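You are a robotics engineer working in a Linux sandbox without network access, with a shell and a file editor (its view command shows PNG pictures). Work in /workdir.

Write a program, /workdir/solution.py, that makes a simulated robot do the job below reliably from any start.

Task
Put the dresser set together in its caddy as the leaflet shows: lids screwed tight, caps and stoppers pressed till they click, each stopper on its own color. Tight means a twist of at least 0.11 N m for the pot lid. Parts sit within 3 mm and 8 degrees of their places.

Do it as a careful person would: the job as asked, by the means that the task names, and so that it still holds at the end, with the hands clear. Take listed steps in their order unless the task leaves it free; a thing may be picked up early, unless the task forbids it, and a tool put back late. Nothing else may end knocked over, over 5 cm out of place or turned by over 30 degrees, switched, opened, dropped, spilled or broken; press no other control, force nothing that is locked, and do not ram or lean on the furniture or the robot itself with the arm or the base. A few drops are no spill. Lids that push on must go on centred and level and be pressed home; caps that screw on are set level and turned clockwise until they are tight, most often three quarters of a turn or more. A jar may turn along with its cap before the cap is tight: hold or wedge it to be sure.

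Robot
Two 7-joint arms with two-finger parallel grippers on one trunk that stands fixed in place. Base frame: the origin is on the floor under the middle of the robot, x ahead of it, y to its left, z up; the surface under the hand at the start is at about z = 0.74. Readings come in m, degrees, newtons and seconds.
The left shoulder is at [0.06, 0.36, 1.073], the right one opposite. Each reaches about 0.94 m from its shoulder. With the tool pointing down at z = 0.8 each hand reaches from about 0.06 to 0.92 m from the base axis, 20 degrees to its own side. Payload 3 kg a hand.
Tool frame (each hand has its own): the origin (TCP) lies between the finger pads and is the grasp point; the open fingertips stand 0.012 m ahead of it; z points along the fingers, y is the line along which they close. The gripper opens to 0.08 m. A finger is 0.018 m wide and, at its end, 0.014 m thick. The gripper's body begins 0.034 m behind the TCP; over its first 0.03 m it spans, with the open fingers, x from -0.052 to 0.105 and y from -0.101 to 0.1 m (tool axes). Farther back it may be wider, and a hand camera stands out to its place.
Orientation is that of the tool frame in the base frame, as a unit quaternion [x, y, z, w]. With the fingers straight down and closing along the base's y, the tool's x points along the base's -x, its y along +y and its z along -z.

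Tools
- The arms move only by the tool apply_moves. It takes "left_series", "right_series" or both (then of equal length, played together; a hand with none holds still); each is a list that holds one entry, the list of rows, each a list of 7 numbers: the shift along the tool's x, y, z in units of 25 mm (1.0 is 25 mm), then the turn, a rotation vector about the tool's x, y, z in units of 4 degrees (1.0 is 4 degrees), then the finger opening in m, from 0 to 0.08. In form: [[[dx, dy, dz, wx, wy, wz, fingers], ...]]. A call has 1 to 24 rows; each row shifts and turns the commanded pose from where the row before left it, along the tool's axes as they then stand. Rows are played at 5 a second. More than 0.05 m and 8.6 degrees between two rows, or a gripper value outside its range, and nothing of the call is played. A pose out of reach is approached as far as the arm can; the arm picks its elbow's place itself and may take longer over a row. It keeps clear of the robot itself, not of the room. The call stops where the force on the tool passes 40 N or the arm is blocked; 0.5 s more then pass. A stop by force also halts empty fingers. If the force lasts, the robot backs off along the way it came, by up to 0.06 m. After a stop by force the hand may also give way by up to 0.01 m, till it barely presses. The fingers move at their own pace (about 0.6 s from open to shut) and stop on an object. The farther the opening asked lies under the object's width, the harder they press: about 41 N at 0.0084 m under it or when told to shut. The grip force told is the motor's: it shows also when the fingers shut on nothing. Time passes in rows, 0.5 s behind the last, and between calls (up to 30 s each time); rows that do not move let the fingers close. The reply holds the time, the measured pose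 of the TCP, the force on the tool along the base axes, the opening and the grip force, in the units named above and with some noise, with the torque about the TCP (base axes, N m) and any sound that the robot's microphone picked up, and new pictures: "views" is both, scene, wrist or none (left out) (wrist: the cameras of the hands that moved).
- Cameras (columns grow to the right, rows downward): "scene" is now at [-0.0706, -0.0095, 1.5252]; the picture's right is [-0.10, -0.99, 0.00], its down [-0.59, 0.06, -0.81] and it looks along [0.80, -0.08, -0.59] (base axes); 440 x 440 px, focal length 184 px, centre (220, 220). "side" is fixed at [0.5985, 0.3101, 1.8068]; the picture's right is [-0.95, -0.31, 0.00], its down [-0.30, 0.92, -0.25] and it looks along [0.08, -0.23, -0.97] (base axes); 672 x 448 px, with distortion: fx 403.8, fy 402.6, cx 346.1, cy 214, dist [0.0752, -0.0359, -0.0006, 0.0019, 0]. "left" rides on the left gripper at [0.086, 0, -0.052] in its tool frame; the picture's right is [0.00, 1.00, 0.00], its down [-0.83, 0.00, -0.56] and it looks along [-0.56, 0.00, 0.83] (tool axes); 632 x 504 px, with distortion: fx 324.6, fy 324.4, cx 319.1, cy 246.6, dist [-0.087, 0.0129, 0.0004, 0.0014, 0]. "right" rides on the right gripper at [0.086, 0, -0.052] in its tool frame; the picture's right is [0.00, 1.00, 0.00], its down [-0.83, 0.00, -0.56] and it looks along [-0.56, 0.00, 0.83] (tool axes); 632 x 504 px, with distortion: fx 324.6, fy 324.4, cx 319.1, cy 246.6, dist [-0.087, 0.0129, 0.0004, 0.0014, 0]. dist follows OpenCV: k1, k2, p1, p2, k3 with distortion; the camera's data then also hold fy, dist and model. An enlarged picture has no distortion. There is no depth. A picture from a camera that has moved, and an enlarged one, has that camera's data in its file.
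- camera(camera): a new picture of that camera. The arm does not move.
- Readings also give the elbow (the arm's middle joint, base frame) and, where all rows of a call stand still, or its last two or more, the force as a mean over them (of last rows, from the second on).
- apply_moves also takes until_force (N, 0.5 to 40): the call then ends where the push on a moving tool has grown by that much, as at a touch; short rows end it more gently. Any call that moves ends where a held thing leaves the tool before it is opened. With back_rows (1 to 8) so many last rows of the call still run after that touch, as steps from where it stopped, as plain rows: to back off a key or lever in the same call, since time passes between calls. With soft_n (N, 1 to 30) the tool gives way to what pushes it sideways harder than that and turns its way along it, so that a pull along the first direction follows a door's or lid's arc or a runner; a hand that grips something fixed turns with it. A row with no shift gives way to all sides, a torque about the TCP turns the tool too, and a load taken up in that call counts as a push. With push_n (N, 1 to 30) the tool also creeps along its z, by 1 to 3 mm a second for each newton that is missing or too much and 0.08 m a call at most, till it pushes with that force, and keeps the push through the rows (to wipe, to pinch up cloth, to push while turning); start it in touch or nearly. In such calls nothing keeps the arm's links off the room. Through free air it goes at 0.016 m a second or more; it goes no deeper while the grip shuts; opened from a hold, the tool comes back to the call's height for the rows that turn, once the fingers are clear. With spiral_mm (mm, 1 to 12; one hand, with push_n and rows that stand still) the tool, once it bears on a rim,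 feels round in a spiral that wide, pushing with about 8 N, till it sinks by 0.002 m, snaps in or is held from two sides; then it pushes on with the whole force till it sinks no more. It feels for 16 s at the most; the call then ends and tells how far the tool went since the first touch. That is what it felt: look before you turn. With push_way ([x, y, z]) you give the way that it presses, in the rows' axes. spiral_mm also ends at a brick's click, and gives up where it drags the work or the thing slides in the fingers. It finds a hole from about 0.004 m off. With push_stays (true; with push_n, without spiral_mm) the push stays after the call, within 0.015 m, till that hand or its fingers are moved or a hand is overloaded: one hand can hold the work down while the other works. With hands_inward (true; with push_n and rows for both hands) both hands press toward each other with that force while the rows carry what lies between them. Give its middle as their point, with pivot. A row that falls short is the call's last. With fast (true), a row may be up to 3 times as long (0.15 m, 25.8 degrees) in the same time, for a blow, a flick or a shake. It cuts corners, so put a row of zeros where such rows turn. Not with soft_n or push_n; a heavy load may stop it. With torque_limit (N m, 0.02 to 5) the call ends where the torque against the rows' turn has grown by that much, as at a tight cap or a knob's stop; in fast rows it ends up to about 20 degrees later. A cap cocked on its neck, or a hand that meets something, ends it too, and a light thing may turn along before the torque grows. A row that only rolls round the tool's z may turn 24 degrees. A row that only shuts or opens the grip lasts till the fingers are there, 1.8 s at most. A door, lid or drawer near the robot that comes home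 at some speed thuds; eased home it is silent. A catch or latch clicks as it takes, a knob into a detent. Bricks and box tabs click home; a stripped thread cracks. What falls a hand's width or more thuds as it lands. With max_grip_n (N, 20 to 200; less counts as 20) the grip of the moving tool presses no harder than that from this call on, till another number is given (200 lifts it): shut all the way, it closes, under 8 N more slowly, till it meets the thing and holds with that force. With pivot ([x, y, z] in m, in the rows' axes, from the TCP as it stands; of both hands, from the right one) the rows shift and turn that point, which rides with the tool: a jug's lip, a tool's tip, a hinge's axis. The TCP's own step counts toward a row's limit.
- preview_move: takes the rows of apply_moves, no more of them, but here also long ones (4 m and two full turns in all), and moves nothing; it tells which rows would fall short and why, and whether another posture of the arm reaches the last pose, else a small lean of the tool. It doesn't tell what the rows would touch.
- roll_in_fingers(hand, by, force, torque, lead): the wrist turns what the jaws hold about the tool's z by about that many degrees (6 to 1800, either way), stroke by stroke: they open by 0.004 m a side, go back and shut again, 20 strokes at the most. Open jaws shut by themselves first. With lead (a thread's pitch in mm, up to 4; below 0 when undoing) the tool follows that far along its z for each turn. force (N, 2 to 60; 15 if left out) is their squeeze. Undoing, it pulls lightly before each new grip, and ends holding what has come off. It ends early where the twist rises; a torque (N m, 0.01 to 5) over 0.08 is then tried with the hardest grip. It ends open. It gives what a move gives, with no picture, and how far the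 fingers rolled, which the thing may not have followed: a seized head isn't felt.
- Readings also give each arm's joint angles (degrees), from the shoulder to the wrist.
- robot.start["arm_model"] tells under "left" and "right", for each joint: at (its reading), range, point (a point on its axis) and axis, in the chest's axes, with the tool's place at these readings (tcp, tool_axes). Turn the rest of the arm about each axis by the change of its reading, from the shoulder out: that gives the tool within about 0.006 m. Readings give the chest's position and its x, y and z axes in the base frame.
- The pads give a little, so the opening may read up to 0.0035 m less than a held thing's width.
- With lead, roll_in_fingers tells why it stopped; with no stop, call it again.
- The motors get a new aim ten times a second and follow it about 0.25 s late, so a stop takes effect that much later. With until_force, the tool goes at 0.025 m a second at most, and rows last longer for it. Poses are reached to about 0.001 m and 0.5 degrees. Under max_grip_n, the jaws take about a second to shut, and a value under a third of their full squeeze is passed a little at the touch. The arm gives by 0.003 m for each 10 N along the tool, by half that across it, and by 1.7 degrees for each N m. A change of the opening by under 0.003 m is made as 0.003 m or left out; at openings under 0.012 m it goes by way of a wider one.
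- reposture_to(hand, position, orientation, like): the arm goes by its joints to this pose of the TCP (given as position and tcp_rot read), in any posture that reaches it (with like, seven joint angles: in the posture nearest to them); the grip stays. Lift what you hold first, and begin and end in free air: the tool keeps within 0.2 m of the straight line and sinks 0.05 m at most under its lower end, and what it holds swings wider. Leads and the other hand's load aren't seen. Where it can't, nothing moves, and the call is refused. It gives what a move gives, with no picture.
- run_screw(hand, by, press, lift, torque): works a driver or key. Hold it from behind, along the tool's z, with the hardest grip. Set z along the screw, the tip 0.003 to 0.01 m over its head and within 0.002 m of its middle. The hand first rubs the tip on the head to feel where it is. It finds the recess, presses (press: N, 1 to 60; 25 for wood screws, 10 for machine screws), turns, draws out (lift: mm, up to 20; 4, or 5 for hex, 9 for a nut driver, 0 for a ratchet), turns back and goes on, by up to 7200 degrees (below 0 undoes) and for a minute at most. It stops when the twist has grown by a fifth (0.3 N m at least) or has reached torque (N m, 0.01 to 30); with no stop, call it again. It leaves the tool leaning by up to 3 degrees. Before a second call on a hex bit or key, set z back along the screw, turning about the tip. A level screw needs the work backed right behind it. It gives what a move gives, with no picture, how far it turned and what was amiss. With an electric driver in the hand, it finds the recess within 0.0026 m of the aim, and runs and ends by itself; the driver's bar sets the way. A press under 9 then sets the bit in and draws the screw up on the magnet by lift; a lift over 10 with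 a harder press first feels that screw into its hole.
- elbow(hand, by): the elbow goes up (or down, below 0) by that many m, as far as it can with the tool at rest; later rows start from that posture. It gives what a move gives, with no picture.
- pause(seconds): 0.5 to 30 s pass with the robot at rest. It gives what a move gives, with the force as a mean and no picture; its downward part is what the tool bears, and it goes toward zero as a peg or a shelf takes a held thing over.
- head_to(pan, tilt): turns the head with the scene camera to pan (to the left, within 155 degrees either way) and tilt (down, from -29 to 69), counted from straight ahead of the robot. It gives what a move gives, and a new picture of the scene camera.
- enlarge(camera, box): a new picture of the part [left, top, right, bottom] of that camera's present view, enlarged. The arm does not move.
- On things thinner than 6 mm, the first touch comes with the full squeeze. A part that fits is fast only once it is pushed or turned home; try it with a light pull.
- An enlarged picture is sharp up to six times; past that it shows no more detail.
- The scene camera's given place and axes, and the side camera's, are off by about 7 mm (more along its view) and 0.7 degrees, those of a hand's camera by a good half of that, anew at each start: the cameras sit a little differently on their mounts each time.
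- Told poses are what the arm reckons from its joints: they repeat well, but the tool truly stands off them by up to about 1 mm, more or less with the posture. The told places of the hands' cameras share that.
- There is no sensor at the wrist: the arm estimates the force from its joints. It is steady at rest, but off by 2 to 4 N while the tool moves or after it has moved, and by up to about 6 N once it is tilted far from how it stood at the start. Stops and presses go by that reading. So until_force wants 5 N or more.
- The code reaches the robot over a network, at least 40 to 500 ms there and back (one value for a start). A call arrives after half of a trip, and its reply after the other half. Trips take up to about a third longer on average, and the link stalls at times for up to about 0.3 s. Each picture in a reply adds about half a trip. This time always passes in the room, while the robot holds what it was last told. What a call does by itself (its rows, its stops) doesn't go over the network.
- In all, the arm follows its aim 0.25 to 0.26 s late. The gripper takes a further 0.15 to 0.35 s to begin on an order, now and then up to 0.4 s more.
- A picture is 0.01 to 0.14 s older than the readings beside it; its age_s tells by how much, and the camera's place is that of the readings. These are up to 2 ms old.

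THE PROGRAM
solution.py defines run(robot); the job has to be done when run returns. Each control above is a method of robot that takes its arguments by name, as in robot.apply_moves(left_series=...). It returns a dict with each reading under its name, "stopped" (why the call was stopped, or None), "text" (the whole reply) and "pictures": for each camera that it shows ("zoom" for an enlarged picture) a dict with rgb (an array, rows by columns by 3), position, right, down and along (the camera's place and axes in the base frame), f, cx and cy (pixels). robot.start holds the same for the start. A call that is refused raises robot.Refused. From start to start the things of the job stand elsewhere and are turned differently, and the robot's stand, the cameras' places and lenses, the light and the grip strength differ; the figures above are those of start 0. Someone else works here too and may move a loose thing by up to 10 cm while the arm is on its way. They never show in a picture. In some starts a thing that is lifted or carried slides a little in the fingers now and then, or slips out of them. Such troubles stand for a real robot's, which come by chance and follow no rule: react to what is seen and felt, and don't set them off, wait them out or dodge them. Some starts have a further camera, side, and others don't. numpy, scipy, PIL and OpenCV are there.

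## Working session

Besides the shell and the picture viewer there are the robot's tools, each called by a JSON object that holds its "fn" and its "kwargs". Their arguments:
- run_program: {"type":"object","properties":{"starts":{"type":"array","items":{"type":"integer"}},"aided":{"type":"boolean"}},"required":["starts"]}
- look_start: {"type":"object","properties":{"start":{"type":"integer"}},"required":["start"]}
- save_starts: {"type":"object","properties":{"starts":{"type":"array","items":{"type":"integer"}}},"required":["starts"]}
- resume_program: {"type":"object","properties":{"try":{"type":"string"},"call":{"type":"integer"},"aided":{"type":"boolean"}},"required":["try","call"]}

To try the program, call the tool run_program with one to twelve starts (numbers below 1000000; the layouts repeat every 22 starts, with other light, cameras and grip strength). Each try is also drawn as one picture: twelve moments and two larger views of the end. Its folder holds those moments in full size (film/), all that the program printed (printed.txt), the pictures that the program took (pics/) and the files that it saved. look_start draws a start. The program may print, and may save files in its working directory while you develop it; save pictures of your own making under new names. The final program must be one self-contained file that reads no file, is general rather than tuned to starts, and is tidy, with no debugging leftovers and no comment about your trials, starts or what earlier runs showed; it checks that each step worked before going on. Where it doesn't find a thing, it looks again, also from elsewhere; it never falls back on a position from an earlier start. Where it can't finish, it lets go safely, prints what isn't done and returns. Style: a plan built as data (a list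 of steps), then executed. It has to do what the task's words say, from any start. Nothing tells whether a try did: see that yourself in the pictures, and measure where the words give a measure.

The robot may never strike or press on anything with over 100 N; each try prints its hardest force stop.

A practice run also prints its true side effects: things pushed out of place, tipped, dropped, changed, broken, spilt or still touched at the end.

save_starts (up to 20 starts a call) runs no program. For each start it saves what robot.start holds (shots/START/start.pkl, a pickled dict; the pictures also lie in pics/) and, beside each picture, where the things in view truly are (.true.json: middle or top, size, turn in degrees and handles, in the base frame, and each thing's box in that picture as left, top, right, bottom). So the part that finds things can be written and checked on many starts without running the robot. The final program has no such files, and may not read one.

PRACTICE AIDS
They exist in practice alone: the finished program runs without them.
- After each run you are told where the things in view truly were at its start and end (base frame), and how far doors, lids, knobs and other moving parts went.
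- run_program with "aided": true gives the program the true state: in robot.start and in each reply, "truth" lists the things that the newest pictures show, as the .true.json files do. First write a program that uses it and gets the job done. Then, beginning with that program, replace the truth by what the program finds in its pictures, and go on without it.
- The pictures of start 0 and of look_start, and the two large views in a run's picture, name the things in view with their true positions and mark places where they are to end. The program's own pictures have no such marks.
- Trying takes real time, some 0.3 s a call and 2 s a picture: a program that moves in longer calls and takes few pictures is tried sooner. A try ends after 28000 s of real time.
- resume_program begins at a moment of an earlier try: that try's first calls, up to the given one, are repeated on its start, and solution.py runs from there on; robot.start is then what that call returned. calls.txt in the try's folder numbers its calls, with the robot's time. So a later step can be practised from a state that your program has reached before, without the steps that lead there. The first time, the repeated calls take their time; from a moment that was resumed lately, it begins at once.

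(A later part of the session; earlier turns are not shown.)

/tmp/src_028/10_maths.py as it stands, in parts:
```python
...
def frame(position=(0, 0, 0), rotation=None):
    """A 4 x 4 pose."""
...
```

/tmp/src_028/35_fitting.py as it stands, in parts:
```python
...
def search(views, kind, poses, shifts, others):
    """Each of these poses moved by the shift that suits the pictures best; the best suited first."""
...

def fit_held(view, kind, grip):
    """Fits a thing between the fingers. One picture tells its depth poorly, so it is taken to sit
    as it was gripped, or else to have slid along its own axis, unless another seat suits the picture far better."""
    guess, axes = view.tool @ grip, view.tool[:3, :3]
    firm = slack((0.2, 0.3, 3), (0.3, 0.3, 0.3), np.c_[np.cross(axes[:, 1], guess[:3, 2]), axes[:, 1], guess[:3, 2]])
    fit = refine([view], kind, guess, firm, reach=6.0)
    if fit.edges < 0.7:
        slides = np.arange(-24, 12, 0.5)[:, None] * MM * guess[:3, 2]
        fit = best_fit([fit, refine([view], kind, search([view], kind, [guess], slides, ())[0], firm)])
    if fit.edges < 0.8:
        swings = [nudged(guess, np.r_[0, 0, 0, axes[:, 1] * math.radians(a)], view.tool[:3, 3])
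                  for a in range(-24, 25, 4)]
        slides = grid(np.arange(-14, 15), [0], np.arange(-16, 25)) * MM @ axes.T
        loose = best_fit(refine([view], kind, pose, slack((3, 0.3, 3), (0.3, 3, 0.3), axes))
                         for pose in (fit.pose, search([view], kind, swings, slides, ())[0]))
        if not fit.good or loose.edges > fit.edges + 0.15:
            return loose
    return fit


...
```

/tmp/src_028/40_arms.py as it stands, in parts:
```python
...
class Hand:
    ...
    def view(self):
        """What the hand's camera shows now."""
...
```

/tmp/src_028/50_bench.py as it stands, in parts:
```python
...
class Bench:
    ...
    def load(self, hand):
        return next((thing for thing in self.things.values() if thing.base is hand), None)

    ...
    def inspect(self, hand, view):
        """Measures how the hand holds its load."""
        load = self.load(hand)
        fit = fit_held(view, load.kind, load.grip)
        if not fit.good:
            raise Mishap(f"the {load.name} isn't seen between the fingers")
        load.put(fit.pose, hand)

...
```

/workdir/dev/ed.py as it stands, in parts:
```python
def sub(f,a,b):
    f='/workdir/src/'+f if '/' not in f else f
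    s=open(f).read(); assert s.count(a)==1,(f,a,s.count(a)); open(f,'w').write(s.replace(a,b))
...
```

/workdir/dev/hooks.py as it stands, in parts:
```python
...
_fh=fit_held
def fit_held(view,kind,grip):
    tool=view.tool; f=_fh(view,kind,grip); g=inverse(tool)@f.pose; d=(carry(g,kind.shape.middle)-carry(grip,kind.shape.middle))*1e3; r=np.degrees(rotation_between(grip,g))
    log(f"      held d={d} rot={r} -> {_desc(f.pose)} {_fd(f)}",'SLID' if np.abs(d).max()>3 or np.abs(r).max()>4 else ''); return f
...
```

```bash
cd /workdir; cat src/40_arms.py src/70_handling.py
```

```text
# --------------------------------------------------------------------- arms

POINTING_DOWN = np.diag([1.0, -1.0, -1.0])
FINGERTIP = 11 * MM
GENTLE_GRIP, FULL_GRIP = 20, 200
HAND_BODY = Shape(Block((-24, -102, -56), (24, 102, -34), 4), Block((-32, -102, -106), (32, 102, -52), 8),
                  Block((-53, -18, -90), (-24, 18, -44)), Block((24, -21, -106), (105, 21, -52), 6),
                  Block((64, -19, -76), (86, 19, -40), 2), Block((-46, -46, -290), (46, 46, -100), 30))
WRIST = Shape(Block((-57, -115, -57), (57, 115, 57), 52))


@functools.lru_cache(maxsize=None)
def fingers_at(millimetres):
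    """The two fingers in the tool frame at this opening."""
    solids = []
    for side, (inner, outer, wide, back, tip) in itertools.product(
            (-1, 1), ((0, 14, 9, -8.5, 11), (7, 20, 10, -18, -8.5), (12, 27, 11, -36, -18))):
        ends = sorted((side * (millimetres / 2 + inner), side * (millimetres / 2 + outer)))
        solids.append(Block((-wide, ends[0], back), (wide, ends[1], tip)))
    return Shape(*solids)


def tool_pose(position, heading, tilt=0.0):
    """The tool pointing down with its camera toward heading, then tilted so that the camera rises."""
    return frame(position, turn("z", heading) @ turn("y", -tilt) @ POINTING_DOWN)


def camera_pose(picture):
    axes = np.transpose([picture["right"], picture["down"], picture["along"]])
    return frame(picture["position"], Rotation.from_matrix(axes).as_matrix())


class Mishap(Exception):
    """Something didn't go as expected; the step may be tried again."""


@dataclass(frozen=True)
class Posture:
    """wrist: where that joint is; side: the way from there to the tool's axis; spare: the reach that is left (mm);
    roll: the last joint's angle; strain: how awkward it all is, infinite if the arm can't do it."""
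    wrist: np.ndarray
    side: np.ndarray
    spare: np.ndarray
    roll: np.ndarray
    strain: np.ndarray


class Linkage:
    """What an arm can reach, reckoned with its elbow up in the plane through shoulder and wrist."""

    def __init__(self, start, side):
        model = start["arm_model"][side]
        chest = frame(start["chest position"], np.transpose(start["chest axes"]))
        points, axes = carry(chest, model["point"]), unit(np.array(model["axis"]) @ chest[:3, :3].T)
        self.first = chest @ frame(model["tcp"], Rotation.from_matrix(np.transpose(model["tool_axes"])).as_matrix())
        self.shoulder, elbow, wrist = points[1], points[3], points[5]
        self.upper, self.fore = np.linalg.norm(elbow - self.shoulder), np.linalg.norm(wrist - elbow)
        self.skew = math.acos(abs(unit(wrist - elbow) @ axes[4]))
        x, y, self.ahead = -carry(inverse(self.first), wrist)
        self.aside = math.hypot(x, y)
        self.sense = np.sign(axes[6] @ self.first[:3, 2])
        self.roll_range = np.array(model["range"][6])
        self.roll_zero = model["at"][6] + self.sense * math.degrees(math.atan2(y, x))

    def posture(self, poses):
        """What tool poses (one, or an array of them) ask of the arm."""
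        axis = poses[..., :3, 2]
        flange = poses[..., :3, 3] - self.ahead * axis
        forearm = outward = unit((flange - self.shoulder) * [1, 1, 0])
        for _ in range(4):
            side = unit(forearm - dot(forearm, axis)[..., None] * axis)
            wrist = flange - self.aside * side
            span = np.linalg.norm(wrist - self.shoulder, axis=-1, keepdims=True)
            way = (wrist - self.shoulder) / span
            dip = self.skew + np.arccos(np.minimum((span ** 2 + self.fore ** 2 - self.upper ** 2) / (2 * span * self.fore), 1))
            forearm = np.cos(dip) * way + np.sin(dip) * unit(way[..., 2:] * way - UP)
        bend = np.degrees(np.arccos(np.clip(dot(forearm, axis), -1, 1))) * np.sign(dot(side, outward))
        roll = self.roll_zero - self.sense * np.degrees(np.arctan2(dot(side, poses[..., :3, 1]), dot(side, poses[..., :3, 0])))
        roll = self.roll_range.mean() + wrap(roll - self.roll_range.mean())
        spare = (self.upper + self.fore - span[..., 0]) / MM
        stop = np.minimum(roll - self.roll_range[0], self.roll_range[1] - roll)
        strain = (np.maximum(35 - spare, 0) / 12) ** 2 + (np.maximum(35 - bend, 0) / 12) ** 2 + np.maximum(30 - stop, 0) / 10
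        return Posture(wrist, side, spare, roll, np.where((spare > 3) & (bend > 14) & (stop > 10), strain, np.inf))

    def wrist(self, pose):
        """The pose of the wrist's housing."""
        posture, axis = self.posture(pose), pose[:3, 2]
        return frame(posture.wrist, np.transpose([posture.side, np.cross(axis, posture.side), axis]))

    def glide(self, a, b, step):
        """Poses from a to b; the tool rolls the way round that its last joint allows."""
        swing = Rotation.align_vectors([b[:3, 2]], [a[:3, 2]])[0]
        rest = (swing.as_matrix() @ a[:3, :3]).T @ b[:3, :3]
        twist = math.degrees(math.atan2(rest[1, 0], rest[0, 0]))
        twist += 360 * round((self.sense * (self.posture(b).roll - self.posture(a).roll) - twist) / 360)
        count = math.ceil(max(gap_between(a, b) / step, math.hypot(math.degrees(swing.magnitude()), twist) / 8, 1))
        return [frame(a[:3, 3] + share * (b[:3, 3] - a[:3, 3]),
                      (swing ** share).as_matrix() @ a[:3, :3] @ turn("z", share * twist))
                for share in np.arange(1, count + 1) / count]


class Hand:
    """One arm with its gripper and camera."""

    def __init__(self, robot, side):
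        self.robot, self.side = robot, side
        self.linkage = Linkage(robot.start, side)
        self.told_mount = inverse(self.linkage.first) @ camera_pose(robot.start["pictures"][side])
        self.mount, self.bias, self.grey = self.told_mount, np.zeros(3), None
        self.clicks = 0
        self.note(robot.start)
        self.fingers = min(self.opening, 0.08)

    def note(self, reply):
        def reading(name):
            return reply[f"{self.side}_{name}"]

        self.pose = frame(reading("position") + self.bias, Rotation.from_quat(reading("tcp_rot")).as_matrix())
        self.opening, self.roll = reading("opening"), reading("joint angles")[6]
        self.force, self.torque = np.array(reading("ft_force")), np.array(reading("ft_torque"))
        self.clicks += "snap" in reply.get("heard", "")
        self.reply = reply
        return reply

    def play(self, poses, **options):
        """Steps through the poses from where the tool stands; returns why it was stopped, if it was."""
        rows = []
        for a, b in zip([self.pose] + poses, poses):
            step = inverse(a) @ b
            spin = Rotation.from_matrix(step[:3, :3]).as_rotvec(degrees=True)
            rows.append([float(v) for v in (*step[:3, 3] / 0.025, *spin / 4, self.fingers)])
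        views = options.pop("views", "none")
        while rows:
            batch, rows = rows[:24], rows[24:]
            self.note(self.robot.apply_moves(**{f"{self.side}_series": [batch]}, **options,
                                             views="none" if rows else views))
            if self.reply["stopped"]:
                break
        return self.reply["stopped"]

    def move(self, goal, step=0.045, **options):
        return self.play(self.linkage.glide(self.pose, goal, step), **options)

    def set_fingers(self, opening, squeeze=GENTLE_GRIP):
        self.fingers = min(opening, 0.08)
        self.play([self.pose], max_grip_n=squeeze)

    def push(self, force, **options):
        """Presses straight down with that force for a moment; what is over 30 N comes from going deeper."""
        self.play([self.pose] * 8, push_n=min(force, 30), push_way=[float(v) for v in -self.pose[2, :3]], **options)
        if force > 30:
            self.move(raised(self.pose, -0.008), step=0.001, until_force=force - 30)

    def screw(self, degrees, torque):
        """Turns what is between the fingers clockwise; returns whether it was the torque that ended it."""
        self.note(self.robot.roll_in_fingers(hand=self.side, by=degrees, force=30, torque=torque, lead=3))
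        self.fingers = min(self.opening, 0.08)
        return "rose to the torque" in self.reply["text"]

    def view(self):
        """What the hand's camera shows now."""
        picture = (self.reply.get("pictures") or {}).get(self.side)
        if picture is None:
            self.play([self.pose], views="wrist")
            picture = self.reply["pictures"][self.side]
        # The picture's axes are told more finely than the tool's quaternion.
        self.pose = frame(self.pose[:3, 3], (camera_pose(picture) @ inverse(self.told_mount))[:3, :3])
        view = View(picture, self.pose, self.mount, fingers_at(round(self.opening / MM)), self.grey)
        self.grey = view.grey
        return view

    def looking_at(self, point, heading, tilt, distance):
        """The tool pose from which the camera has the point a little above its picture's middle."""
        pose = tool_pose((0, 0, 0), heading, tilt)
        return shifted(pose, point - carry(pose @ self.mount, unit(np.array([0, -0.12, 1])) * distance))

    def calibrate(self, views, poses):
        """Finds the camera's true seat on the hand, and the arm's error in height, from fits of the caddy
        in several views. Returns the caddy's pose and the error (pixels) that is left."""
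        marks = grid((-135, 0, 135), (-75, 0, 75), [23]) * MM
        seen = [carry(inverse(view.pose) @ pose, marks) for view, pose in zip(views, poses)]
        guess = upright(*np.mean([pose[:2, 3] for pose in poses], 0), TABLE, yaw_of(poses[0]))
        spread = np.r_[np.diag(slack((5, 5, 5), (0.5, 0.5, 0.5))), np.diag(slack((20, 20, 2), (0, 0, 3)))]

        def unpack(x):
            step = x * spread
            return nudged(self.told_mount, step[:6], self.told_mount[:3, 3]), nudged(guess, step[6:], guess[:3, 3])

        def errors(x):
            mount, caddy = unpack(x)
            due = [carry(inverse(view.tool @ mount) @ caddy, marks) for view in views]
            return np.r_[(unit(np.array(due)) - unit(np.array(seen))).ravel() * views[0].focal[0], 0.5 * x]

        answer = least_squares(errors, np.zeros(12))
        self.mount, caddy = unpack(answer.x)
        rise = TABLE - caddy[2, 3]
        self.bias, self.pose = self.bias + rise * UP, raised(self.pose, rise)
        return raised(caddy, rise), np.sqrt(np.mean(answer.fun[:-12] ** 2))
# ----------------------------------------------------------------- handling


class Handler:
    """Takes things, carries them and sets them down."""

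    def __init__(self, bench):
        self.bench = bench

    def approach(self, thing, hand, grasp, opening):
        """Brings the hand to just above the thing, looking at it on the way; returns the tool's pose for the grasp."""
        bench = self.bench
        clear = carry(thing.pose, thing.shape.skin)[:, 2].max() + FINGERTIP + 10 * MM

        def above(height):
            tool = thing.pose @ grasp.tool
            return raised(tool, max(height - tool[2, 3], 8 * MM))

        view = bench.look_from(hand, above(max(CRUISE, clear + 0.03)), opening)
        bench.confirm(view, thing)
        bench.review(view, thing)
        hand.move(above(clear), step=0.015)
        bench.confirm(hand.view(), thing)
        return thing.pose @ grasp.tool

    def grip(self, thing, hand, grasp, squeeze=GENTLE_GRIP):
        goal = self.approach(thing, hand, grasp, grasp.width + SPARE_OPENING)
        if hand.move(goal, step=0.005, until_force=8):
            raise Mishap(f"the fingers met something on their way to the {thing.name}")
        hand.set_fingers(0.0, squeeze)
        if not grasp.width - grasp.give < hand.opening < grasp.width + 2 * MM:
            raise Mishap(f"the fingers didn't close on the {thing.name}")

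    def take(self, thing, hand, grasp):
        self.grip(thing, hand, grasp)
        thing.put(thing.pose, hand)
        thing.grip = thing.local = shifted(thing.local, -carry(thing.local, thing.shape.middle) * (0, 1, 0))
        hand.move(raised(hand.pose, 0.02), step=0.007)
        self.bench.check_load(hand)

    def hover(self, thing, goal, base, depth):
        """Brings a held thing to just over the goal, and lines it up with base by sight; returns the goal as seen."""
        bench, hand = self.bench, thing.base
        place = goal if base is None else inverse(base.pose) @ goal

        def target():
            return place if base is None else base.pose @ place

        def measure(view):
            bench.inspect(hand, view)
            if base is not None:
                bench.confirm(view, base)

        measure(bench.look_from(hand, raised(target(), depth + 0.025) @ inverse(thing.local)))
        tool = raised(target(), 4 * MM * (base is None)) @ inverse(thing.local)
        if hand.linkage.posture(tool).spare < 0 or bench.room().hand_gaps(hand, tool, hand.opening).min() < -0.5 * MM:
            raise Mishap(f"the {thing.name} can't be set down as it is held")
        for _ in range(3):
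            stopped = hand.move(raised(target(), depth + 0.005) @ inverse(thing.local), step=0.005, until_force=8)
            bench.check_load(hand)
            if stopped:
                raise Mishap(f"the {thing.name} met something over its place")
            measure(hand.view())
            if offset_between(thing.pose, target()) < (2 if base is None else 0.6) * MM:
                break
        return target()

    def set_down(self, thing, goal, base=None, depth=5 * MM):
        """Lowers a held thing till it touches, feels for the way in if it bears on a rim,
        and lets go if it has got to the goal."""
        hand, target = thing.base, self.hover(thing, goal, base, depth)
        leeway = (7 if base is None else 3) * MM

        def height():
            self.bench.check_load(hand)
            return thing.pose[2, 3] - target[2, 3]

        hand.move(raised(target, -leeway) @ inverse(thing.local), step=0.002, until_force=6)
        for feeling in ({}, {"spiral_mm": 3}):
            if base is not None and height() > leeway:
                hand.push(8, **feeling)
                hand.move(raised(hand.pose, -max(height() + leeway, MM)), step=0.002, until_force=6)
        if height() > leeway:
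            raise Mishap(f"the {thing.name} stuck on its way down")
        thing.put(target, base)
        if thing.clings and base is not None:
            self.wipe_off(hand, thing)
        self.withdraw(hand)
        if base is None:
            self.check_release(hand, thing)

    def wipe_off(self, hand, thing):
        """Opens the fingers and moves them to and fro past a thing that its base holds back."""
        hand.set_fingers(hand.opening + SPARE_OPENING)
        middle, along, room = hand.pose, unit(hand.pose[:3, 0] * [1, 1, 0]), self.bench.room(thing)
        for reach in (8, -8, 10, -10, 12, -12, 13, -13, 0):
            pose = shifted(middle, reach * MM * along)
            if room.crowding(hand, pose, hand.opening) < np.inf:
                hand.move(pose, step=0.004, until_force=12)

    def check_release(self, hand, thing):
        """A thing may cling to a finger and come up with it; shutting the fingers shows that."""
        if Room([thing]).hand_gaps(hand, hand.pose, 0.0).min() < 3 * MM:
            return
        hand.set_fingers(0.0)
        thing.clings = hand.opening > 6 * MM
        if thing.clings:
            thing.put(hand.pose @ thing.grip, hand)
            raise Mishap(f"the {thing.name} clings to a finger")

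    def withdraw(self, hand):
        """Opens a hand that carries nothing, and raises it clear of the things."""
        if not self.bench.load(hand) and hand.fingers < hand.opening - 2 * MM:
            hand.set_fingers(hand.opening + SPARE_OPENING)
        if hand.pose[2, 3] < CRUISE + 0.03:
            hand.move(raised(hand.pose, 0.055), step=0.015)
            self.bench.check_load(hand)

    def bring(self, thing, base, place, depth):
        """Carries the thing, by way of the table if need be, to its place on base; returns the hand that did it."""
        for _ in range(6):
            route, last = plan_route(self.bench, thing, base.pose @ place)
            fallen = not is_upright(thing.pose)
            if route.hand is None:
                if thing.base not in self.bench.hands:
                    self.take(thing, *self.handiest(thing, makeshifts(thing.kind)))
                self.put_aside(thing.base)
                raise Mishap(f"the {thing.name} can't be brought to its place")
            if thing.base is not route.hand:
                self.take(thing, route.hand, route.grasp)
            if last:
                self.set_down(thing, route.goal, base, depth)
                return route.hand
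            self.set_down(thing, route.goal)
            if fallen and is_upright(route.goal):
                thing.forget()
                self.bench.search()
        raise Mishap(f"the {thing.name} gets no nearer to its place")

    def put_aside(self, hand):
        """Lowers what the hand holds by touch onto the nearest bare table, and lets go; it has to be measured anew."""
        thing = self.bench.load(hand)
        if thing is None:
            return
        foot, room = np.r_[carry(thing.pose, thing.shape.middle)[:2], lowest(thing.shape, thing.pose)], self.bench.room()
        spots = free_spots(self.bench, thing, [(foot, 0.0), (hand.linkage.shoulder, 0.72)], 8)
        tools = [shifted(hand.pose, spot + 5 * MM * UP - foot) for spot in spots]
        costs = [hand.linkage.posture(tool).strain + room.crowding(hand, tool, hand.opening) + k for k, tool in enumerate(tools)]
        if min(costs, default=np.inf) < np.inf:
            with contextlib.suppress(Mishap):
                self.bench.go(hand, raised(tools[np.argmin(costs)], 0.025))
        hand.move(raised(hand.pose, TABLE - 0.02 - lowest(thing.shape, thing.pose)), step=0.003, until_force=6)
        thing.forget()
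        self.withdraw(hand)
        self.check_release(hand, thing)

    def handiest(self, thing, options):
        """The best hand, and the best of the options, for working on a thing where it is."""
        route = best_route(self.bench.room(thing), self.bench.hands, options, thing.pose, [thing.pose])
        if route.hand is None:
            raise thing.lose("is out of the hands' reach")
        return route.hand, route.grasp
```

```bash
cd /workdir; cat src/60_grasps.py; cat dev/build.py; ls; ls runs 2>/dev/null | tail -15
```

```text
# ----------------------------------------------------------- choosing grasps

SPARE_OPENING = 8 * MM
RELAY_COST = 4.0
COST = operator.attrgetter("cost")


@dataclass(frozen=True)
class Grasp:
    """tool: the tool's pose in the thing's frame; width: the thing's width between the pads;
    give: by how much less than that the fingers may end up apart."""
    tool: np.ndarray
    width: float
    cost: float
    give: float = 5 * MM


@dataclass(frozen=True)
class Route:
    """One hand takes a thing with a grasp and brings it to the pose `goal`."""
    cost: float = np.inf
    hand: Hand = None
    grasp: Grasp = None
    goal: np.ndarray = None


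def standing_holds(kind):
    """(height, tilt, how far short of the axis, cost): from above, or slanted and short for a far reach.
    The fingers' lowest edge is equally high at every tilt. A cap's thin wall is better kept across the pads'
    groove, in which it could wedge."""
    leans = [(tilt, 0) for tilt in (0, 14, -14, 26)] + list(itertools.product((35, 40, 44), (0, 5, 10, 15, 20)))
    for (rank, height), (tilt, short) in itertools.product(enumerate(kind.grips), leans):
        on_body = height * MM < kind.shape.solids[0].high[2] + 3 * MM
        dip = lowest(fingers_at(0), tool_pose(UP * FINGERTIP, 0, tilt)) / MM
        cost = (abs(tilt) / 16) ** 1.3 + 0.5 * short + (short / 10) ** 4 + (0.7 * rank if on_body else 3)
        yield height - dip, tilt, short, cost + 4 * (kind is CAP and tilt == 0)


def fallen_holds(kind):
    """The same for a thing that doesn't stand: from all round, so that the hand can turn it by a right angle."""
    body, core = kind.shape.solids[0], kind.shape.core[2] / MM
    heights = np.arange(body.high[2] / MM + 2, body.low[2] / MM - 3, -5)
    for height, quarter, skew, short in itertools.product(heights, range(-180, 180, 90), (0, 38, 45, 52), (0, 3, 6, 9)):
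        tilt = quarter + skew
        yield height, tilt, short * np.sign(tilt), 8 + round(abs(height - core) / 8 + short / 3) + bool(skew)


def rough_holds(kind):
    """The same at any tilt and anywhere along the thing, but for a lipstick's soft end."""
    heights = np.arange(-2, 40 if kind is LIPSTICK else kind.shape.height / MM + 4, 4)
    for height, tilt, short in itertools.product(heights, range(-180, 180, 18), (0, 3, 6, 9)):
        yield height, tilt, short * np.sign(tilt), abs(height - kind.shape.core[2] / MM) / 8 + short / 3


@functools.cache
def grasps(kind, holds=standing_holds):
    """All ways of taking a thing across its axis."""
    skin, found = np.vstack([solid.skin(2 * MM) for solid in kind.shape.solids]), []
    for height, tilt, short, cost in holds(kind):
        boxy = kind.period and height * MM < kind.shape.solids[0].high[2] + 3 * MM
        step, period = (90, kind.period) if boxy else (15, kind.period or 15)
        for heading in range(0, period, step):
            tool = tool_pose(turn("z", heading) @ (-short, 0, height) * MM, heading, tilt)
            points = carry(inverse(tool), skin)
            x, y, z = np.abs(points[:, 0]), 2 * np.abs(points[:, 1]), points[:, 2]
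            width = y[(x < 9 * MM) & (z < 11 * MM)].max(initial=0)
            on_pads = y[(x < 7 * MM) & (np.abs(z - MM) < 8 * MM)].max(initial=0)
            widest = y[np.abs(skin[:, 2] - height * MM) < 9 * MM].max()
            if on_pads > 0.88 * max(widest, width) and HAND_BODY.distance(points).min() > 2 * MM:
                found += [Grasp(frame(rotation=turn("z", a)) @ tool, width, cost) for a in range(0, 360, period)]
    return found


def grasps_at(kind, pose):
    return grasps(kind, standing_holds if is_upright(pose) else fallen_holds)


@functools.cache
def makeshifts(kind):
    """Grasps that do for lifting a thing out of a tight corner: rough ones, also askew, and end to end."""
    found = list(grasps(kind, rough_holds))
    for grasp, slew in itertools.product(grasps(kind, rough_holds), [frame(rotation=turn("z", a)) for a in (25, -25)]):
        wider = 0.1 * grasp.width + 6 * MM
        found.append(Grasp(grasp.tool @ slew, grasp.width + wider, grasp.cost + 2, grasp.give + wider))
    for heading, quarter, short in itertools.product(range(0, 360, 15), (90, -90), (0, 3, 6, 9)):
        tool = tool_pose(kind.shape.middle, heading, 90) @ frame((0, 0, -short * MM), turn("z", quarter))
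        found += [Grasp(tool, kind.shape.height, 3 + short / 3)] if kind is not LIPSTICK else []
    return [grasp for grasp in found if grasp.width + SPARE_OPENING < 0.08]


def fingertips_on(kind):
    """All ways of putting the shut fingers' tips on a thing's top."""
    return [Grasp(tool_pose(UP * kind.shape.height, heading, tilt) @ frame((0, 0, -FINGERTIP)), 0.0, abs(tilt))
            for heading in range(0, 360, 15) for tilt in (0, 7, -7, 14)]


def likenesses(kind, pose, free=False):
    """The pose in all the turns about its axis that look the same, or in any turn if that is free."""
    return [pose @ frame(rotation=turn("z", a)) for a in range(0, 360, 15 if free or not kind.period else kind.period)]


def from_above(tools):
    """Whether the tool comes from above with its closing line about level."""
    return (tools[..., 2, 2] < -0.55) & (np.abs(tools[..., 2, 1]) < 0.24)


def best_route(room, hands, options, start, goals, limit=np.inf):
    """The handiest way, at a cost under the limit, to take a thing at the pose `start` and hold it at one of `goals`."""
    tools, best = np.array([grasp.tool for grasp in options]), Route()
    usable = np.flatnonzero(from_above(start @ tools))
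    pairs = np.argwhere(from_above(np.array(goals) @ tools[usable, None]))
    ways, ends = usable[pairs[:, 0]], pairs[:, 1]
    costs = []
    for hand in hands:
        pick, place = hand.linkage.posture(start @ tools[ways]), hand.linkage.posture(np.array(goals)[ends] @ tools[ways])
        turning = (np.abs(pick.roll - hand.roll) + np.abs(place.roll - pick.roll)) / 250
        costs.append(np.array([options[way].cost for way in ways]) + pick.strain + place.strain + turning)
    for side, k in zip(*np.unravel_index(np.argsort(costs, axis=None), np.shape(costs))):
        cost, hand, grasp, goal = costs[side][k], hands[side], options[ways[k]], goals[ends[k]]
        if cost >= limit:
            break
        for pose in (start, goal):
            cost += room.crowding(hand, pose @ grasp.tool, grasp.width + SPARE_OPENING) if cost < limit else 0
        if cost < limit:
            best, limit = Route(cost, hand, grasp, goal), cost - 0.2
    return best


def free_spots(bench, thing, reaches, count):
    """Places for the thing within the stretch of table that things first stood on: roomy, back from the edge,
    and near enough to each of reaches: (point, distance)."""
    radius = np.linalg.norm(thing.shape.high[:2]) if is_upright(thing.pose) else thing.shape.size / 2
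    low, high = bench.corners
    points = grid(*(np.arange(a + 0.015, b - 0.015, 0.008) for a, b in zip(low, high)), [TABLE])
    cost = np.maximum(radius - np.minimum(points[:, :2] - low, high - points[:, :2]).min(1), 0) / 0.01
    cost += (np.maximum(bench.edge + (0.06 if thing.kind.period else 0.11) - points[:, 0], 0) / 0.02) ** 2
    for other in bench.known(thing):
        gap = other.shape.distance(carry(inverse(other.pose), points + 0.012 * UP)) - radius
        cost += np.where(gap < 0.012, np.inf, (np.maximum(0.045 - gap, 0) / 0.015) ** 2)
    for point, distance in reaches:
        cost += np.maximum(np.linalg.norm((points - point)[:, :2], axis=1) - distance, 0) / 0.04
    spots = []
    while len(spots) < count and cost.min(initial=np.inf) < np.inf:
        spots.append(points[cost.argmin()])
        cost[np.linalg.norm(points - spots[-1], axis=1) < 0.05] = np.inf
    return spots


def laid_out(kind, spot):
    """For each way that a thing may lie at the spot, or be upside down there, its like poses."""
    for attitude in level_attitudes(kind)[1:]:
        for yaw in range(0, 360 if abs(attitude[2, 2]) < 0.5 else 1, 30):
            rotation = turn("z", yaw) @ attitude
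            pose = frame(spot - rotation @ kind.shape.middle, rotation)
            yield likenesses(kind, raised(pose, TABLE - lowest(kind.shape, pose)), abs(attitude[2, 2]) > 0.5)


def plan_route(bench, thing, target):
    """The next leg of the thing's way to the target, and whether it is the last. Where no hand reaches both
    ends well, the thing is stood on the table first; where no hand can stand it up, it is laid so that one can."""
    kind, room, standing = thing.kind, bench.room(thing), is_upright(thing.pose)
    if thing.base in bench.hands:
        hands, holds = [thing.base], [Grasp(inverse(thing.local), thing.base.opening, 0.0 if standing else 8.0)]
    else:
        hands, holds = bench.hands, grasps_at(kind, thing.pose)

    def by_way_of(rival, stage):
        """The first of two legs, with the cost of both, if that beats the rival."""
        middles, ends = stage
        toll = RELAY_COST + lean_of(middles[0]) / 9
        first = best_route(room, hands, holds, thing.pose, middles, rival.cost - toll)
        if first.hand is None:
            return rival
        second = best_route(room, bench.hands, grasps_at(kind, first.goal), first.goal, ends,
                            rival.cost - toll - first.cost)
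        # Standing on the table is a gain even if the way on from there isn't clear yet.
        onward = min(second.cost, 100) if is_upright(first.goal) else second.cost
        return min(rival, replace(first, cost=toll + first.cost + onward), key=COST)

    goals = likenesses(kind, target)
    direct = best = best_route(room, hands, holds, thing.pose, goals)
    if direct.cost > RELAY_COST + 2:
        # A makeshift grasp is good enough only for bringing a thing to where it can be taken better.
        direct = best = replace(direct, cost=direct.cost + (max(0, direct.grasp.cost - 5) if direct.hand else 0))
        nearest = [min(bench.hands, key=lambda hand: offset_between(frame(hand.linkage.shoulder), pose))
                   for pose in (thing.pose, target)]
        reaches = [(hand.linkage.shoulder, 0.72) for hand in nearest] + [(thing.pose[:3, 3], 0.1 if standing else 0.3)]
        spots = free_spots(bench, thing, reaches, 5 if standing else 8)
        stands = [likenesses(kind, frame(spot), True) for spot in spots]
        best = functools.reduce(by_way_of, [(stand, goals) for stand in stands], best)
        if best.cost > 50 and not standing:
            stages = [(poses, stand) for spot, stand in zip(spots, stands) for poses in laid_out(kind, spot)]
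            best = functools.reduce(by_way_of, stages, best)
    return best, best is direct
import glob,sys
parts=[open(f).read().strip('\n') for f in sorted(glob.glob('/workdir/src/*.py'))]
text='\n\n\n'.join(parts)+'\n'
for f in sys.argv[1:]: text+='\n'+open(f).read()
open('/workdir/solution.py','w').write(text); compile(text,'s','exec'); print(len(text.split('\n')),'lines')
dev
pics
runs
shots
solution.py
src
start0
view
024_start13
025_start13
026_start13
027_start13
028_start22
028_start23
028_start24
028_start25
028_start26
028_start27
028_start28
028_start29
028_start30
028_start31
028_start32
```

```bash
cd /workdir; ls runs/028_start26 | grep -v '^v[0-9]' ; grep -n "MISHAP" runs/028_start*/log.txt | cut -c1-160; cat dev/seg.sh; cat dev/lib.py
```

```text
calls.txt
film
film.png
log.txt
pics
printed.txt
solution.py
runs/028_start22/log.txt:27:  MISHAP [21] v15 the green bottle isn't where it was
runs/028_start22/log.txt:121:  MISHAP [63] v32 the left lid slipped out of the fingers
runs/028_start22/log.txt:219:  MISHAP [109] v48 the caddy isn't where it was
runs/028_start22/log.txt:326:  MISHAP [156] v64 the green bottle slipped out of the fingers
runs/028_start22/log.txt:643:  MISHAP [294] v117 the pink stopper isn't seated
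runs/028_start22/log.txt:859:  MISHAP [385] v148 the right cap slipped out of the fingers
runs/028_start23/log.txt:547:  MISHAP [258] v94 the pink stopper isn't seated
runs/028_start25/log.txt:182:  MISHAP [93] v39 the right lid isn't where it was
runs/028_start26/log.txt:302:  MISHAP [146] v58 the pink bottle slipped out of the fingers
runs/028_start26/log.txt:537:  MISHAP [249] v96 the pink stopper stuck on its way down
runs/028_start26/log.txt:544:  MISHAP [251] v97 the pink stopper isn't seen between the fingers
runs/028_start26/log.txt:551:  MISHAP [253] v98 the pink stopper isn't seen between the fingers
runs/028_start27/log.txt:93:  MISHAP [52] v26 the left lid isn't where it was
runs/028_start29/log.txt:286:  MISHAP [135] v55 the blue bottle isn't where it was
runs/028_start31/log.txt:457:  MISHAP [212] v82 the blue stopper isn't seated
runs/028_start31/log.txt:502:  MISHAP [229] v88 the blue stopper isn't seated
runs/028_start31/log.txt:541:  MISHAP [244] v93 the blue stopper isn't seated
#!/bin/bash
# seg.sh run 'from' 'to' : compact log segment
awk "/$2/,/$3/" /workdir/runs/$1/log.txt | grep -v "^    view\|unseen" | sed -e 's/ T\[.*\]e-1//' -e 's/ j7.*el \[[^]]*\]//' -e 's/ t=[0-9.]*//' -e 's/  */ /g' -e 's/ \[\]$//' -e 's/seen /s/' -e 's/edges /e/' -e 's/paint /p/' | cut -c1-${W:-170}
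import pickle, glob, sys, time, os, json
for f in sorted(glob.glob('/workdir/src/*.py')): exec(compile(open(f).read(),f,'exec'))
np.set_printoptions(suppress=True,precision=2,linewidth=200)
def loadview(run,n):
    d=pickle.load(open(f'/workdir/runs/{run}/v{n:03d}.pkl','rb')); pic=dict(d['pic'],rgb=cv2.imread(f'/workdir/runs/{run}/v{n:03d}.png')[:,:,::-1].copy())
    v=View(pic,d['tool'],d['mount'],fingers_at(round(d['opening']/MM)),d['grey']); v.d=d; return v
def desc(p): return f"({p[0,3]*1e3:.1f},{p[1,3]*1e3:.1f},{p[2,3]*1e3:.1f}|{yaw_of(p):.1f},{lean_of(p):.1f})"
def fdesc(f): return f"{desc(f.pose)} seen {f.seen:.2f} edges {f.edges:.2f} paint {f.paint:.2f}"
def overlay(v,items,zoom=4,size=300,others=(),at=None):
    c=v.pixels(carry(items[0][1],items[0][0].middle) if at is None else at); o=c-size/2/zoom
    M=np.array([[zoom,0,-o[0]*zoom],[0,zoom,-o[1]*zoom]]); im=cv2.warpAffine(v.rgb[:,:,::-1],M,(size,size),flags=cv2.INTER_CUBIC)
    for sh,P in items:
        ol=Outline(v,sh,P,others)
        if not len(ol): continue
        off,w=ol.matches(1.8)
        for p,a,b in zip(ol.pixels,off,w):
            q=(p-o)*zoom; cv2.circle(im,(int(round(q[0])),int(round(q[1]))),1,(0,255,0) if abs(a)<1 and b>.1 else (0,0,255),-1)
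    return im
def sheet(ims,cols,out='/workdir/view/a.png'):
    ims=ims+[ims[0]*0]*(-len(ims)%cols); cv2.imwrite(out,np.vstack([np.hstack(ims[i:i+cols]) for i in range(0,len(ims),cols)]))
```

```bash
cd /workdir; grep -n "held\|=====\|MISHAP" runs/028_start26/log.txt | cut -c1-170 | grep -B4 -A4 SLID | head -80
```

```text
461:      held d=[-0.17  0.1   0.29] rot=[ 0.04 -0.01  0.01] -> (763.8,-32.2,845.0|-21.2,0.1) seen 0.72 edges 0.80 paint 0.84 
467:      held d=[-0.01  0.18  0.02] rot=[ 0.02 -0.04  0.  ] -> (763.0,-31.3,824.9|-20.8,0.1) seen 0.72 edges 0.88 paint 0.81 
479:===== press blue stopper [225] t=677.1
500:===== set pink stopper [233] t=692.3
516:      held d=[-3.67  0.09  7.44] rot=[ 0.04 -0.02  0.02] -> (792.2,48.7,834.7|9.5,0.2) seen 0.67 edges 0.73 paint 0.32 SLID
522:      held d=[-2.3   0.09  5.94] rot=[ 0.18 -4.23  0.1 ] -> (792.4,47.0,825.9|9.0,4.1) seen 0.66 edges 0.92 paint 0.32 SLID
528:      held d=[1.36 0.18 2.46] rot=[-0.09 -6.9  -0.06] -> (793.2,47.4,830.3|9.5,2.9) seen 0.62 edges 0.60 paint 0.27 SLID
537:  MISHAP [249] v96 the pink stopper stuck on its way down
539:===== set pink stopper [250] t=743.4
543:      held d=[-11.31   0.02  22.46] rot=[-0.07 -1.96 -0.04] -> (794.6,46.6,820.4|9.3,4.8) seen 1.00 edges 0.47 paint 0.55 SLID
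544:  MISHAP [251] v97 the pink stopper isn't seen between the fingers
546:===== set pink stopper [252] t=746.8
550:      held d=[-11.61   0.61  22.74] rot=[-0.01 -2.66 -0.  ] -> (794.1,46.6,820.4|9.3,4.1) seen 0.98 edges 0.49 paint 0.59 SLID
551:  MISHAP [253] v98 the pink stopper isn't seen between the fingers
568:===== set pink stopper [265] t=784.2
582:      held d=[ 0.12  0.09 -0.15] rot=[0.11 0.16 0.03] -> (793.1,47.8,844.7|-35.8,0.3) seen 0.72 edges 0.88 paint 0.71 
588:      held d=[ 0.16  0.09 -0.22] rot=[0.09 0.13 0.02] -> (791.8,48.0,823.6|-35.4,0.0) seen 0.72 edges 0.90 paint 0.69 
```

```bash
cd /workdir; cat > /tmp/e.py <<'E'
exec(open('/workdir/dev/ed.py').read())
sub('35_fitting.py','def fit_held(view, kind, grip):','def fit_held(view, kind, grip, last):')
sub('35_fitting.py','''    """Fits a thing between the fingers. One picture tells its depth poorly, so it is taken to sit
    as it was gripped, or else to have slid along its own axis, unless another seat suits the picture far better."""''',
'''    """Fits a thing between the fingers, where it was gripped and last seen at these poses in the tool's frame.
    One picture tells its depth poorly, so it is taken to sit as it was gripped, or else to have slid along
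    its own axis, unless another seat suits the picture far better."""''')
sub('35_fitting.py','for pose in (fit.pose, search([view], kind, swings, slides, ())[0]))','for pose in (fit.pose, view.tool @ last, search([view], kind, swings, slides, ())[0]))')
sub('50_bench.py','fit_held(view, load.kind, load.grip)','fit_held(view, load.kind, load.grip, load.local)')
sub('/workdir/dev/hooks.py','def fit_held(view,kind,grip):\n    tool=view.tool; f=_fh(view,kind,grip);','def fit_held(view,kind,grip,last):\n    tool=view.tool; f=_fh(view,kind,grip,last);')
E
python /tmp/e.py; sed -n 505,537p runs/028_start26/log.txt | cut -c1-200; dev/seg.sh 028_start22 '===== screw left lid' '===== set right lid' | head -70
```

```text
      follow pink stopper d=[0.04 0.14 0.  ] -> (632.7,-394.4,745.0|-71.5,0.0) seen 0.91 edges 1.00 paint 0.86
    [235] t=697.9 right (633.7,-393.6,806.3|-86.3,154.1) F[-0.6  0.3  0.9] T[ 0.  -7.6  1.1]e-1 g30.0/0.0 j7 -110.1 el [ 25.8  -13.81 120.71] []
    [236] t=698.9 right (633.9,-393.7,806.4|-86.3,154.1) F[-1.1 -0.1  0.9] T[ 0.1 -7.9  0.7]e-1 g30.0/0.0 j7 -110.1 el [ 25.8  -13.81 120.71] []
    view 93 right call 236 t=698.9 tool (633.9,-393.7,806.4|-86.3,154.1)
      follow board d=[ 0.15 -0.   -0.03] -> (645.4,-337.6,740.0|-71.6,0.0) seen 0.48 edges 0.68 paint 0.73
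      follow pink stopper d=[ 0.09 -0.12  0.  ] -> (632.9,-394.5,745.0|-71.6,0.0) seen 0.84 edges 0.82 paint 0.91
    [237] t=701.2 right (632.6,-394.8,778.8|-86.8,154.1) F[-1.4 -0.6  1.3] T[ 0.1 -5.5  2.7]e-1 g30.0/0.1 j7 -109.5 el [ 26.79 -13.81 119.22] []
    [238] t=702.9 right (632.7,-394.7,778.8|-86.8,154.1) F[-1.3 -0.6  1.1] T[ 0.1 -5.5  2.6]e-1 g20.8/18.8 j7 -109.5 el [ 26.79 -13.81 119.22] []
    [239] t=704.3 right (631.6,-394.6,798.3|-86.8,154.1) F[-1.1  0.2 -2.6] T[-2.6 -5.6  0.1]e-1 g20.4/17.2 j7 -109.6 el [ 26.1  -13.79 120.3 ] []
    [240] t=709.5 right (792.4,48.9,876.8|-5.6,153.9) F[-1.3  0.4  0.3] T[-2.2 -2.3  2.8]e-1 g20.4/17.2 j7 -149.5 el [ 28.59 -13.41 114.  ] []
    view 94 right call 240 t=709.5 tool (792.4,48.9,876.8|-5.6,154.0)
      held d=[-3.67  0.09  7.44] rot=[ 0.04 -0.02  0.02] -> (792.2,48.7,834.7|9.5,0.2) seen 0.67 edges 0.73 paint 0.32 SLID
      follow caddy d=[ 0.65 -0.35  0.16] -> (732.3,-19.8,740.3|-110.7,0.0) seen 0.37 edges 0.72 paint 0.08
      follow pink bottle d=[-0.43 -0.65  0.  ] -> (792.8,47.4,748.3|-110.7,0.0) seen 0.70 edges 0.95 paint 0.43
    [241] t=711.5 right (793.3,47.0,865.7|-6.1,153.9) F[-1.1 -0.1  1.4] T[-1.4 -0.5  3.3]e-1 g20.4/17.1 j7 -148.9 el [ 28.8 -13.4 113.3] []
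    [242] t=712.5 right (793.4,47.0,866.0|-6.1,153.9) F[-1.  -0.1  1.2] T[-1.4 -0.5  3.2]e-1 g20.4/16.7 j7 -148.9 el [ 28.81 -13.39 113.4 ] []
    view 95 right call 242 t=712.5 tool (793.4,47.0,866.0|-6.1,154.0)
      held d=[-2.3   0.09  5.94] rot=[ 0.18 -4.23  0.1 ] -> (792.4,47.0,825.9|9.0,4.1) seen 0.66 edges 0.92 paint 0.32 SLID
      follow caddy d=[-0.02  0.16 -0.03] -> (732.3,-19.6,740.3|-110.7,0.0) seen 0.32 edges 0.75 paint 0.14
      follow pink bottle d=[ 0.18 -0.09  0.  ] -> (793.0,47.5,748.3|-110.8,0.0) seen 0.65 edges 0.90 paint 0.45
    [243] t=714.4 right (791.2,47.5,865.7|-5.8,150.0) F[-1.4 -0.7  0.7] T[-1.3 -1.3  2.8]e-1 g20.4/16.8 j7 -148.5 el [ 27.79 -12.49 113.81] []
    [244] t=715.3 right (791.0,47.8,865.5|-5.8,150.0) F[-1.4 -0.8  0.8] T[-1.3 -1.2  2.9]e-1 g20.4/17.7 j7 -148.5 el [ 27.79 -12.49 113.81] []
    view 96 right call 244 t=715.3 tool (791.0,47.8,865.5|-5.7,150.0)
      held d=[1.36 0.18 2.46] rot=[-0.09 -6.9  -0.06] -> (793.2,47.4,830.3|9.5,2.9) seen 0.62 edges 0.60 paint 0.27 SLID
      follow caddy d=[ 0.21 -0.14  0.18] -> (732.5,-19.8,740.5|-110.8,0.0) seen 0.30 edges 0.88 paint 0.25
      follow pink bottle d=[-0.31  0.12  0.  ] -> (793.0,47.3,748.5|-110.8,0.0) seen 0.64 edges 0.89 paint 0.45
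    [245] t=718.8 right (790.6,48.7,852.2|-6.5,148.1) F[-1.2  0.9  1.7] T[-1.7 -2.8  0. ]e-1 g20.4/17.4 j7 -146.8 el [ 27.62 -12.11 112.92] ['stopped in row 10 (right hand): UF']
  LOWERED pink stopper d=[1.04 1.07 6.61] F=[-1.2  0.9  1.7] touch
    [246] t=721.1 right (791.0,48.6,851.5|-6.2,147.6) F[-1.4  0.7  7.8] T[-2.3 -3.8  0. ]e-1 g20.4/17.0 j7 -146.6 el [ 27.6  -12.1  112.81] []
    [247] t=722.8 right (791.5,48.9,850.6|-6.3,147.3) F[-1.6 -0.1  2.9] T[-1.3 -3.4  0.7]e-1 g20.4/17.3 j7 -146.6 el [ 27.51 -12.   112.78] ['stopped in row 4 (right hand): UF']
    [248] t=740.1 right (790.7,50.1,848.8|-5.1,147.4) F[-2.7 -4.3  9.5] T[-2.1 -4.2  3.1]e-1 g20.6/18.6 j7 -148.0 el [ 27.59 -12.11 112.7 ] ['the right tool went since the first touch: [-0.0001, 0.001
    [249] t=741.8 right (791.3,50.8,848.7|-6.1,147.7) F[-1.6 -1.7  4.2] T[-1.8 -2.6  1. ]e-1 g20.6/17.9 j7 -146.6 el [ 27.59 -12.1  112.5 ] ['stopped in row 4 (right hand): UF']
  MISHAP [249] v96 the pink stopper stuck on its way down
===== screw left lid [99]
 [100] left (768.3,107.9,875.5|109.0,179.6) F[-1.1 1.5 -0.4] g49.7/0.1
 follow caddy d=[ 0.15 0.41 -0.08] -> (761.6,10.4,740.0|-115.0,0.0) s0.74 e0.90 p0.70
 follow left lid d=[ 0.12 0.67 -0. ] -> (768.6,109.7,783.0|-10.7,0.0) s1.00 e0.84 p0.71
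 [101] left (768.5,109.8,820.7|109.1,179.6) F[-0.1 -0.1 0. ] g49.7/0.2
 [102] left (768.7,110.1,820.8|109.1,179.7) F[-0.4 0.8 0. ] g49.7/0.1
 follow caddy d=[-0.05 -0.53 0.25] -> (761.5,9.8,740.3|-115.0,0.0) s0.61 e0.95 p0.58
 follow left lid d=[-0.09 0.09 -0. ] -> (768.5,109.3,783.3|-10.7,0.0) s1.00 e0.96 p0.66
 [103] left (768.3,109.6,798.5|109.1,179.7) F[-0.1 0. 0.2] g49.7/0.1
 [104] left (768.1,109.7,798.5|109.4,179.9) F[-0.3 0.8 -0.3] g41.4/35.6
 [105] left (768.1,108.5,794.9|119.1,179.7) F[-0.1 0. -1.2] g62.6/0.1 ['fingers rolled: 525.0', 'strokes: 6', 'stopped: the twist at the wrist rose to the torque asked fo
 [106] left (768.0,108.6,795.0|106.1,179.9) F[-0.9 0.5 -1. ] g63.5/0.1 ['fingers rolled: 9.0', 'strokes: 2', 'stopped: the twist at the wrist rose to the torque asked for
 [107] left (767.9,108.5,795.1|100.2,179.9) F[ 0.6 1. -0.6] g63.5/0.1 ['fingers rolled: 2.0', 'strokes: 2', 'stopped: the twist at the wrist rose to the torque asked for'
 [108] left (767.8,109.5,850.5|100.3,179.9) F[ 0. 0.7 -1.2] g63.5/0.0
 [109] left (767.7,109.3,850.0|100.2,179.9) F[-0.2 0.5 -1.2] g63.5/0.0
 follow caddy d=[0. 0. 0.] -> (761.5,9.8,740.3|-115.0,0.0) s0.75 e0.23 p0.53
 MISHAP [109] v48 the caddy isn't where it was
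 HEIGHT left lid (36.8,-91.6,-8.5|-89.5,0.0) s0.75 e0.23 p0.53
 [110] left (767.7,109.0,904.5|100.2,179.8) F[-1. 0.1 -2.3] g63.5/0.2
 [111] left (762.5,67.1,983.3|90.0,179.8) F[ 0.2 0.9 -0.2] g80.0/0.1
 [112] left (760.4,25.5,991.7|-90.0,161.8) F[-1.6 0.6 -1.3] g80.0/0.0
 [113] left (750.0,14.9,989.9|84.3,166.2) F[-0.3 0.7 -0.5] g80.0/0.0
 [114] left (746.1,9.8,989.6|-0.3,162.2) F[ 0.5 0.1 -1. ] g80.0/0.3
 EXAMINE caddy v49 at (761.5,9.8,740.3|-115.0,0.0) -> (746.5,12.1,739.6|-123.7,0.0) s1.00 e0.77 p0.45 2.4s
===== screw left lid [114]
 [115] left (767.4,109.5,874.9|55.7,179.9) F[0.7 0. 0. ] g51.1/0.1
 follow caddy d=[-0.18 0.01 0.39] -> (746.3,12.1,740.0|-123.8,0.0) s0.64 e0.99 p0.31
 follow left lid d=[-0.49 0.12 -0. ] -> (767.7,108.6,778.0|-34.5,0.0) s0.79 e0.87 p0.49
 [116] left (767.6,108.1,816.2|55.7,179.9) F[0.3 0.3 0.7] g51.1/0.0
 [117] left (767.6,108.5,816.1|55.7,179.9) F[ 0.2 -0.2 0.1] g51.1/0.1
 follow caddy d=[ 0.01 -0.27 -0.23] -> (746.3,11.8,739.8|-123.7,0.0) s0.58 e0.97 p0.22
 follow left lid d=[-0.15 -0.15 -0. ] -> (767.5,108.2,777.8|-34.4,0.0) s0.78 e0.96 p0.50
 [118] left (767.6,108.5,792.7|55.7,179.5) F[-0.5 1. 1. ] g51.1/0.0
 [119] left (767.5,108.6,792.9|55.7,179.6) F[-1.2 0.5 2.4] g42.1/35.4
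 [120] left (767.5,108.4,793.0|48.0,179.7) F[-0.2 0.5 0.4] g64.2/0.0 ['fingers rolled: 3.0', 'strokes: 2', 'stopped: the twist at the wrist rose to the torque asked for']
 [121] left (767.0,107.8,793.2|37.8,179.7) F[-0.5 -1. -0.1] g64.6/0.0 ['fingers rolled: 2.0', 'strokes: 2', 'stopped: the twist at the wrist rose to the torque asked for'
 [122] left (767.4,108.3,793.2|29.9,179.7) F[-0.7 0.7 -0.4] g63.7/0.0 ['fingers rolled: 1.0', 'strokes: 2', 'stopped: the twist at the wrist rose to the torque asked for'
 [123] left (767.1,108.4,848.0|29.9,179.7) F[-0.3 -0.5 -1.7] g63.7/0.0
 [124] left (767.2,108.2,848.3|29.9,179.7) F[-0.2 -1.1 -1.8] g63.7/0.0
 follow caddy d=[-8.45 2.23 0.19] -> (737.9,14.0,739.9|-128.9,0.0) s0.71 e0.24 p0.16
 HEIGHT left lid (-0.7,0.1,30.4|-0.0,0.0) s0.83 e0.92 p0.58
===== set right lid [124]
```

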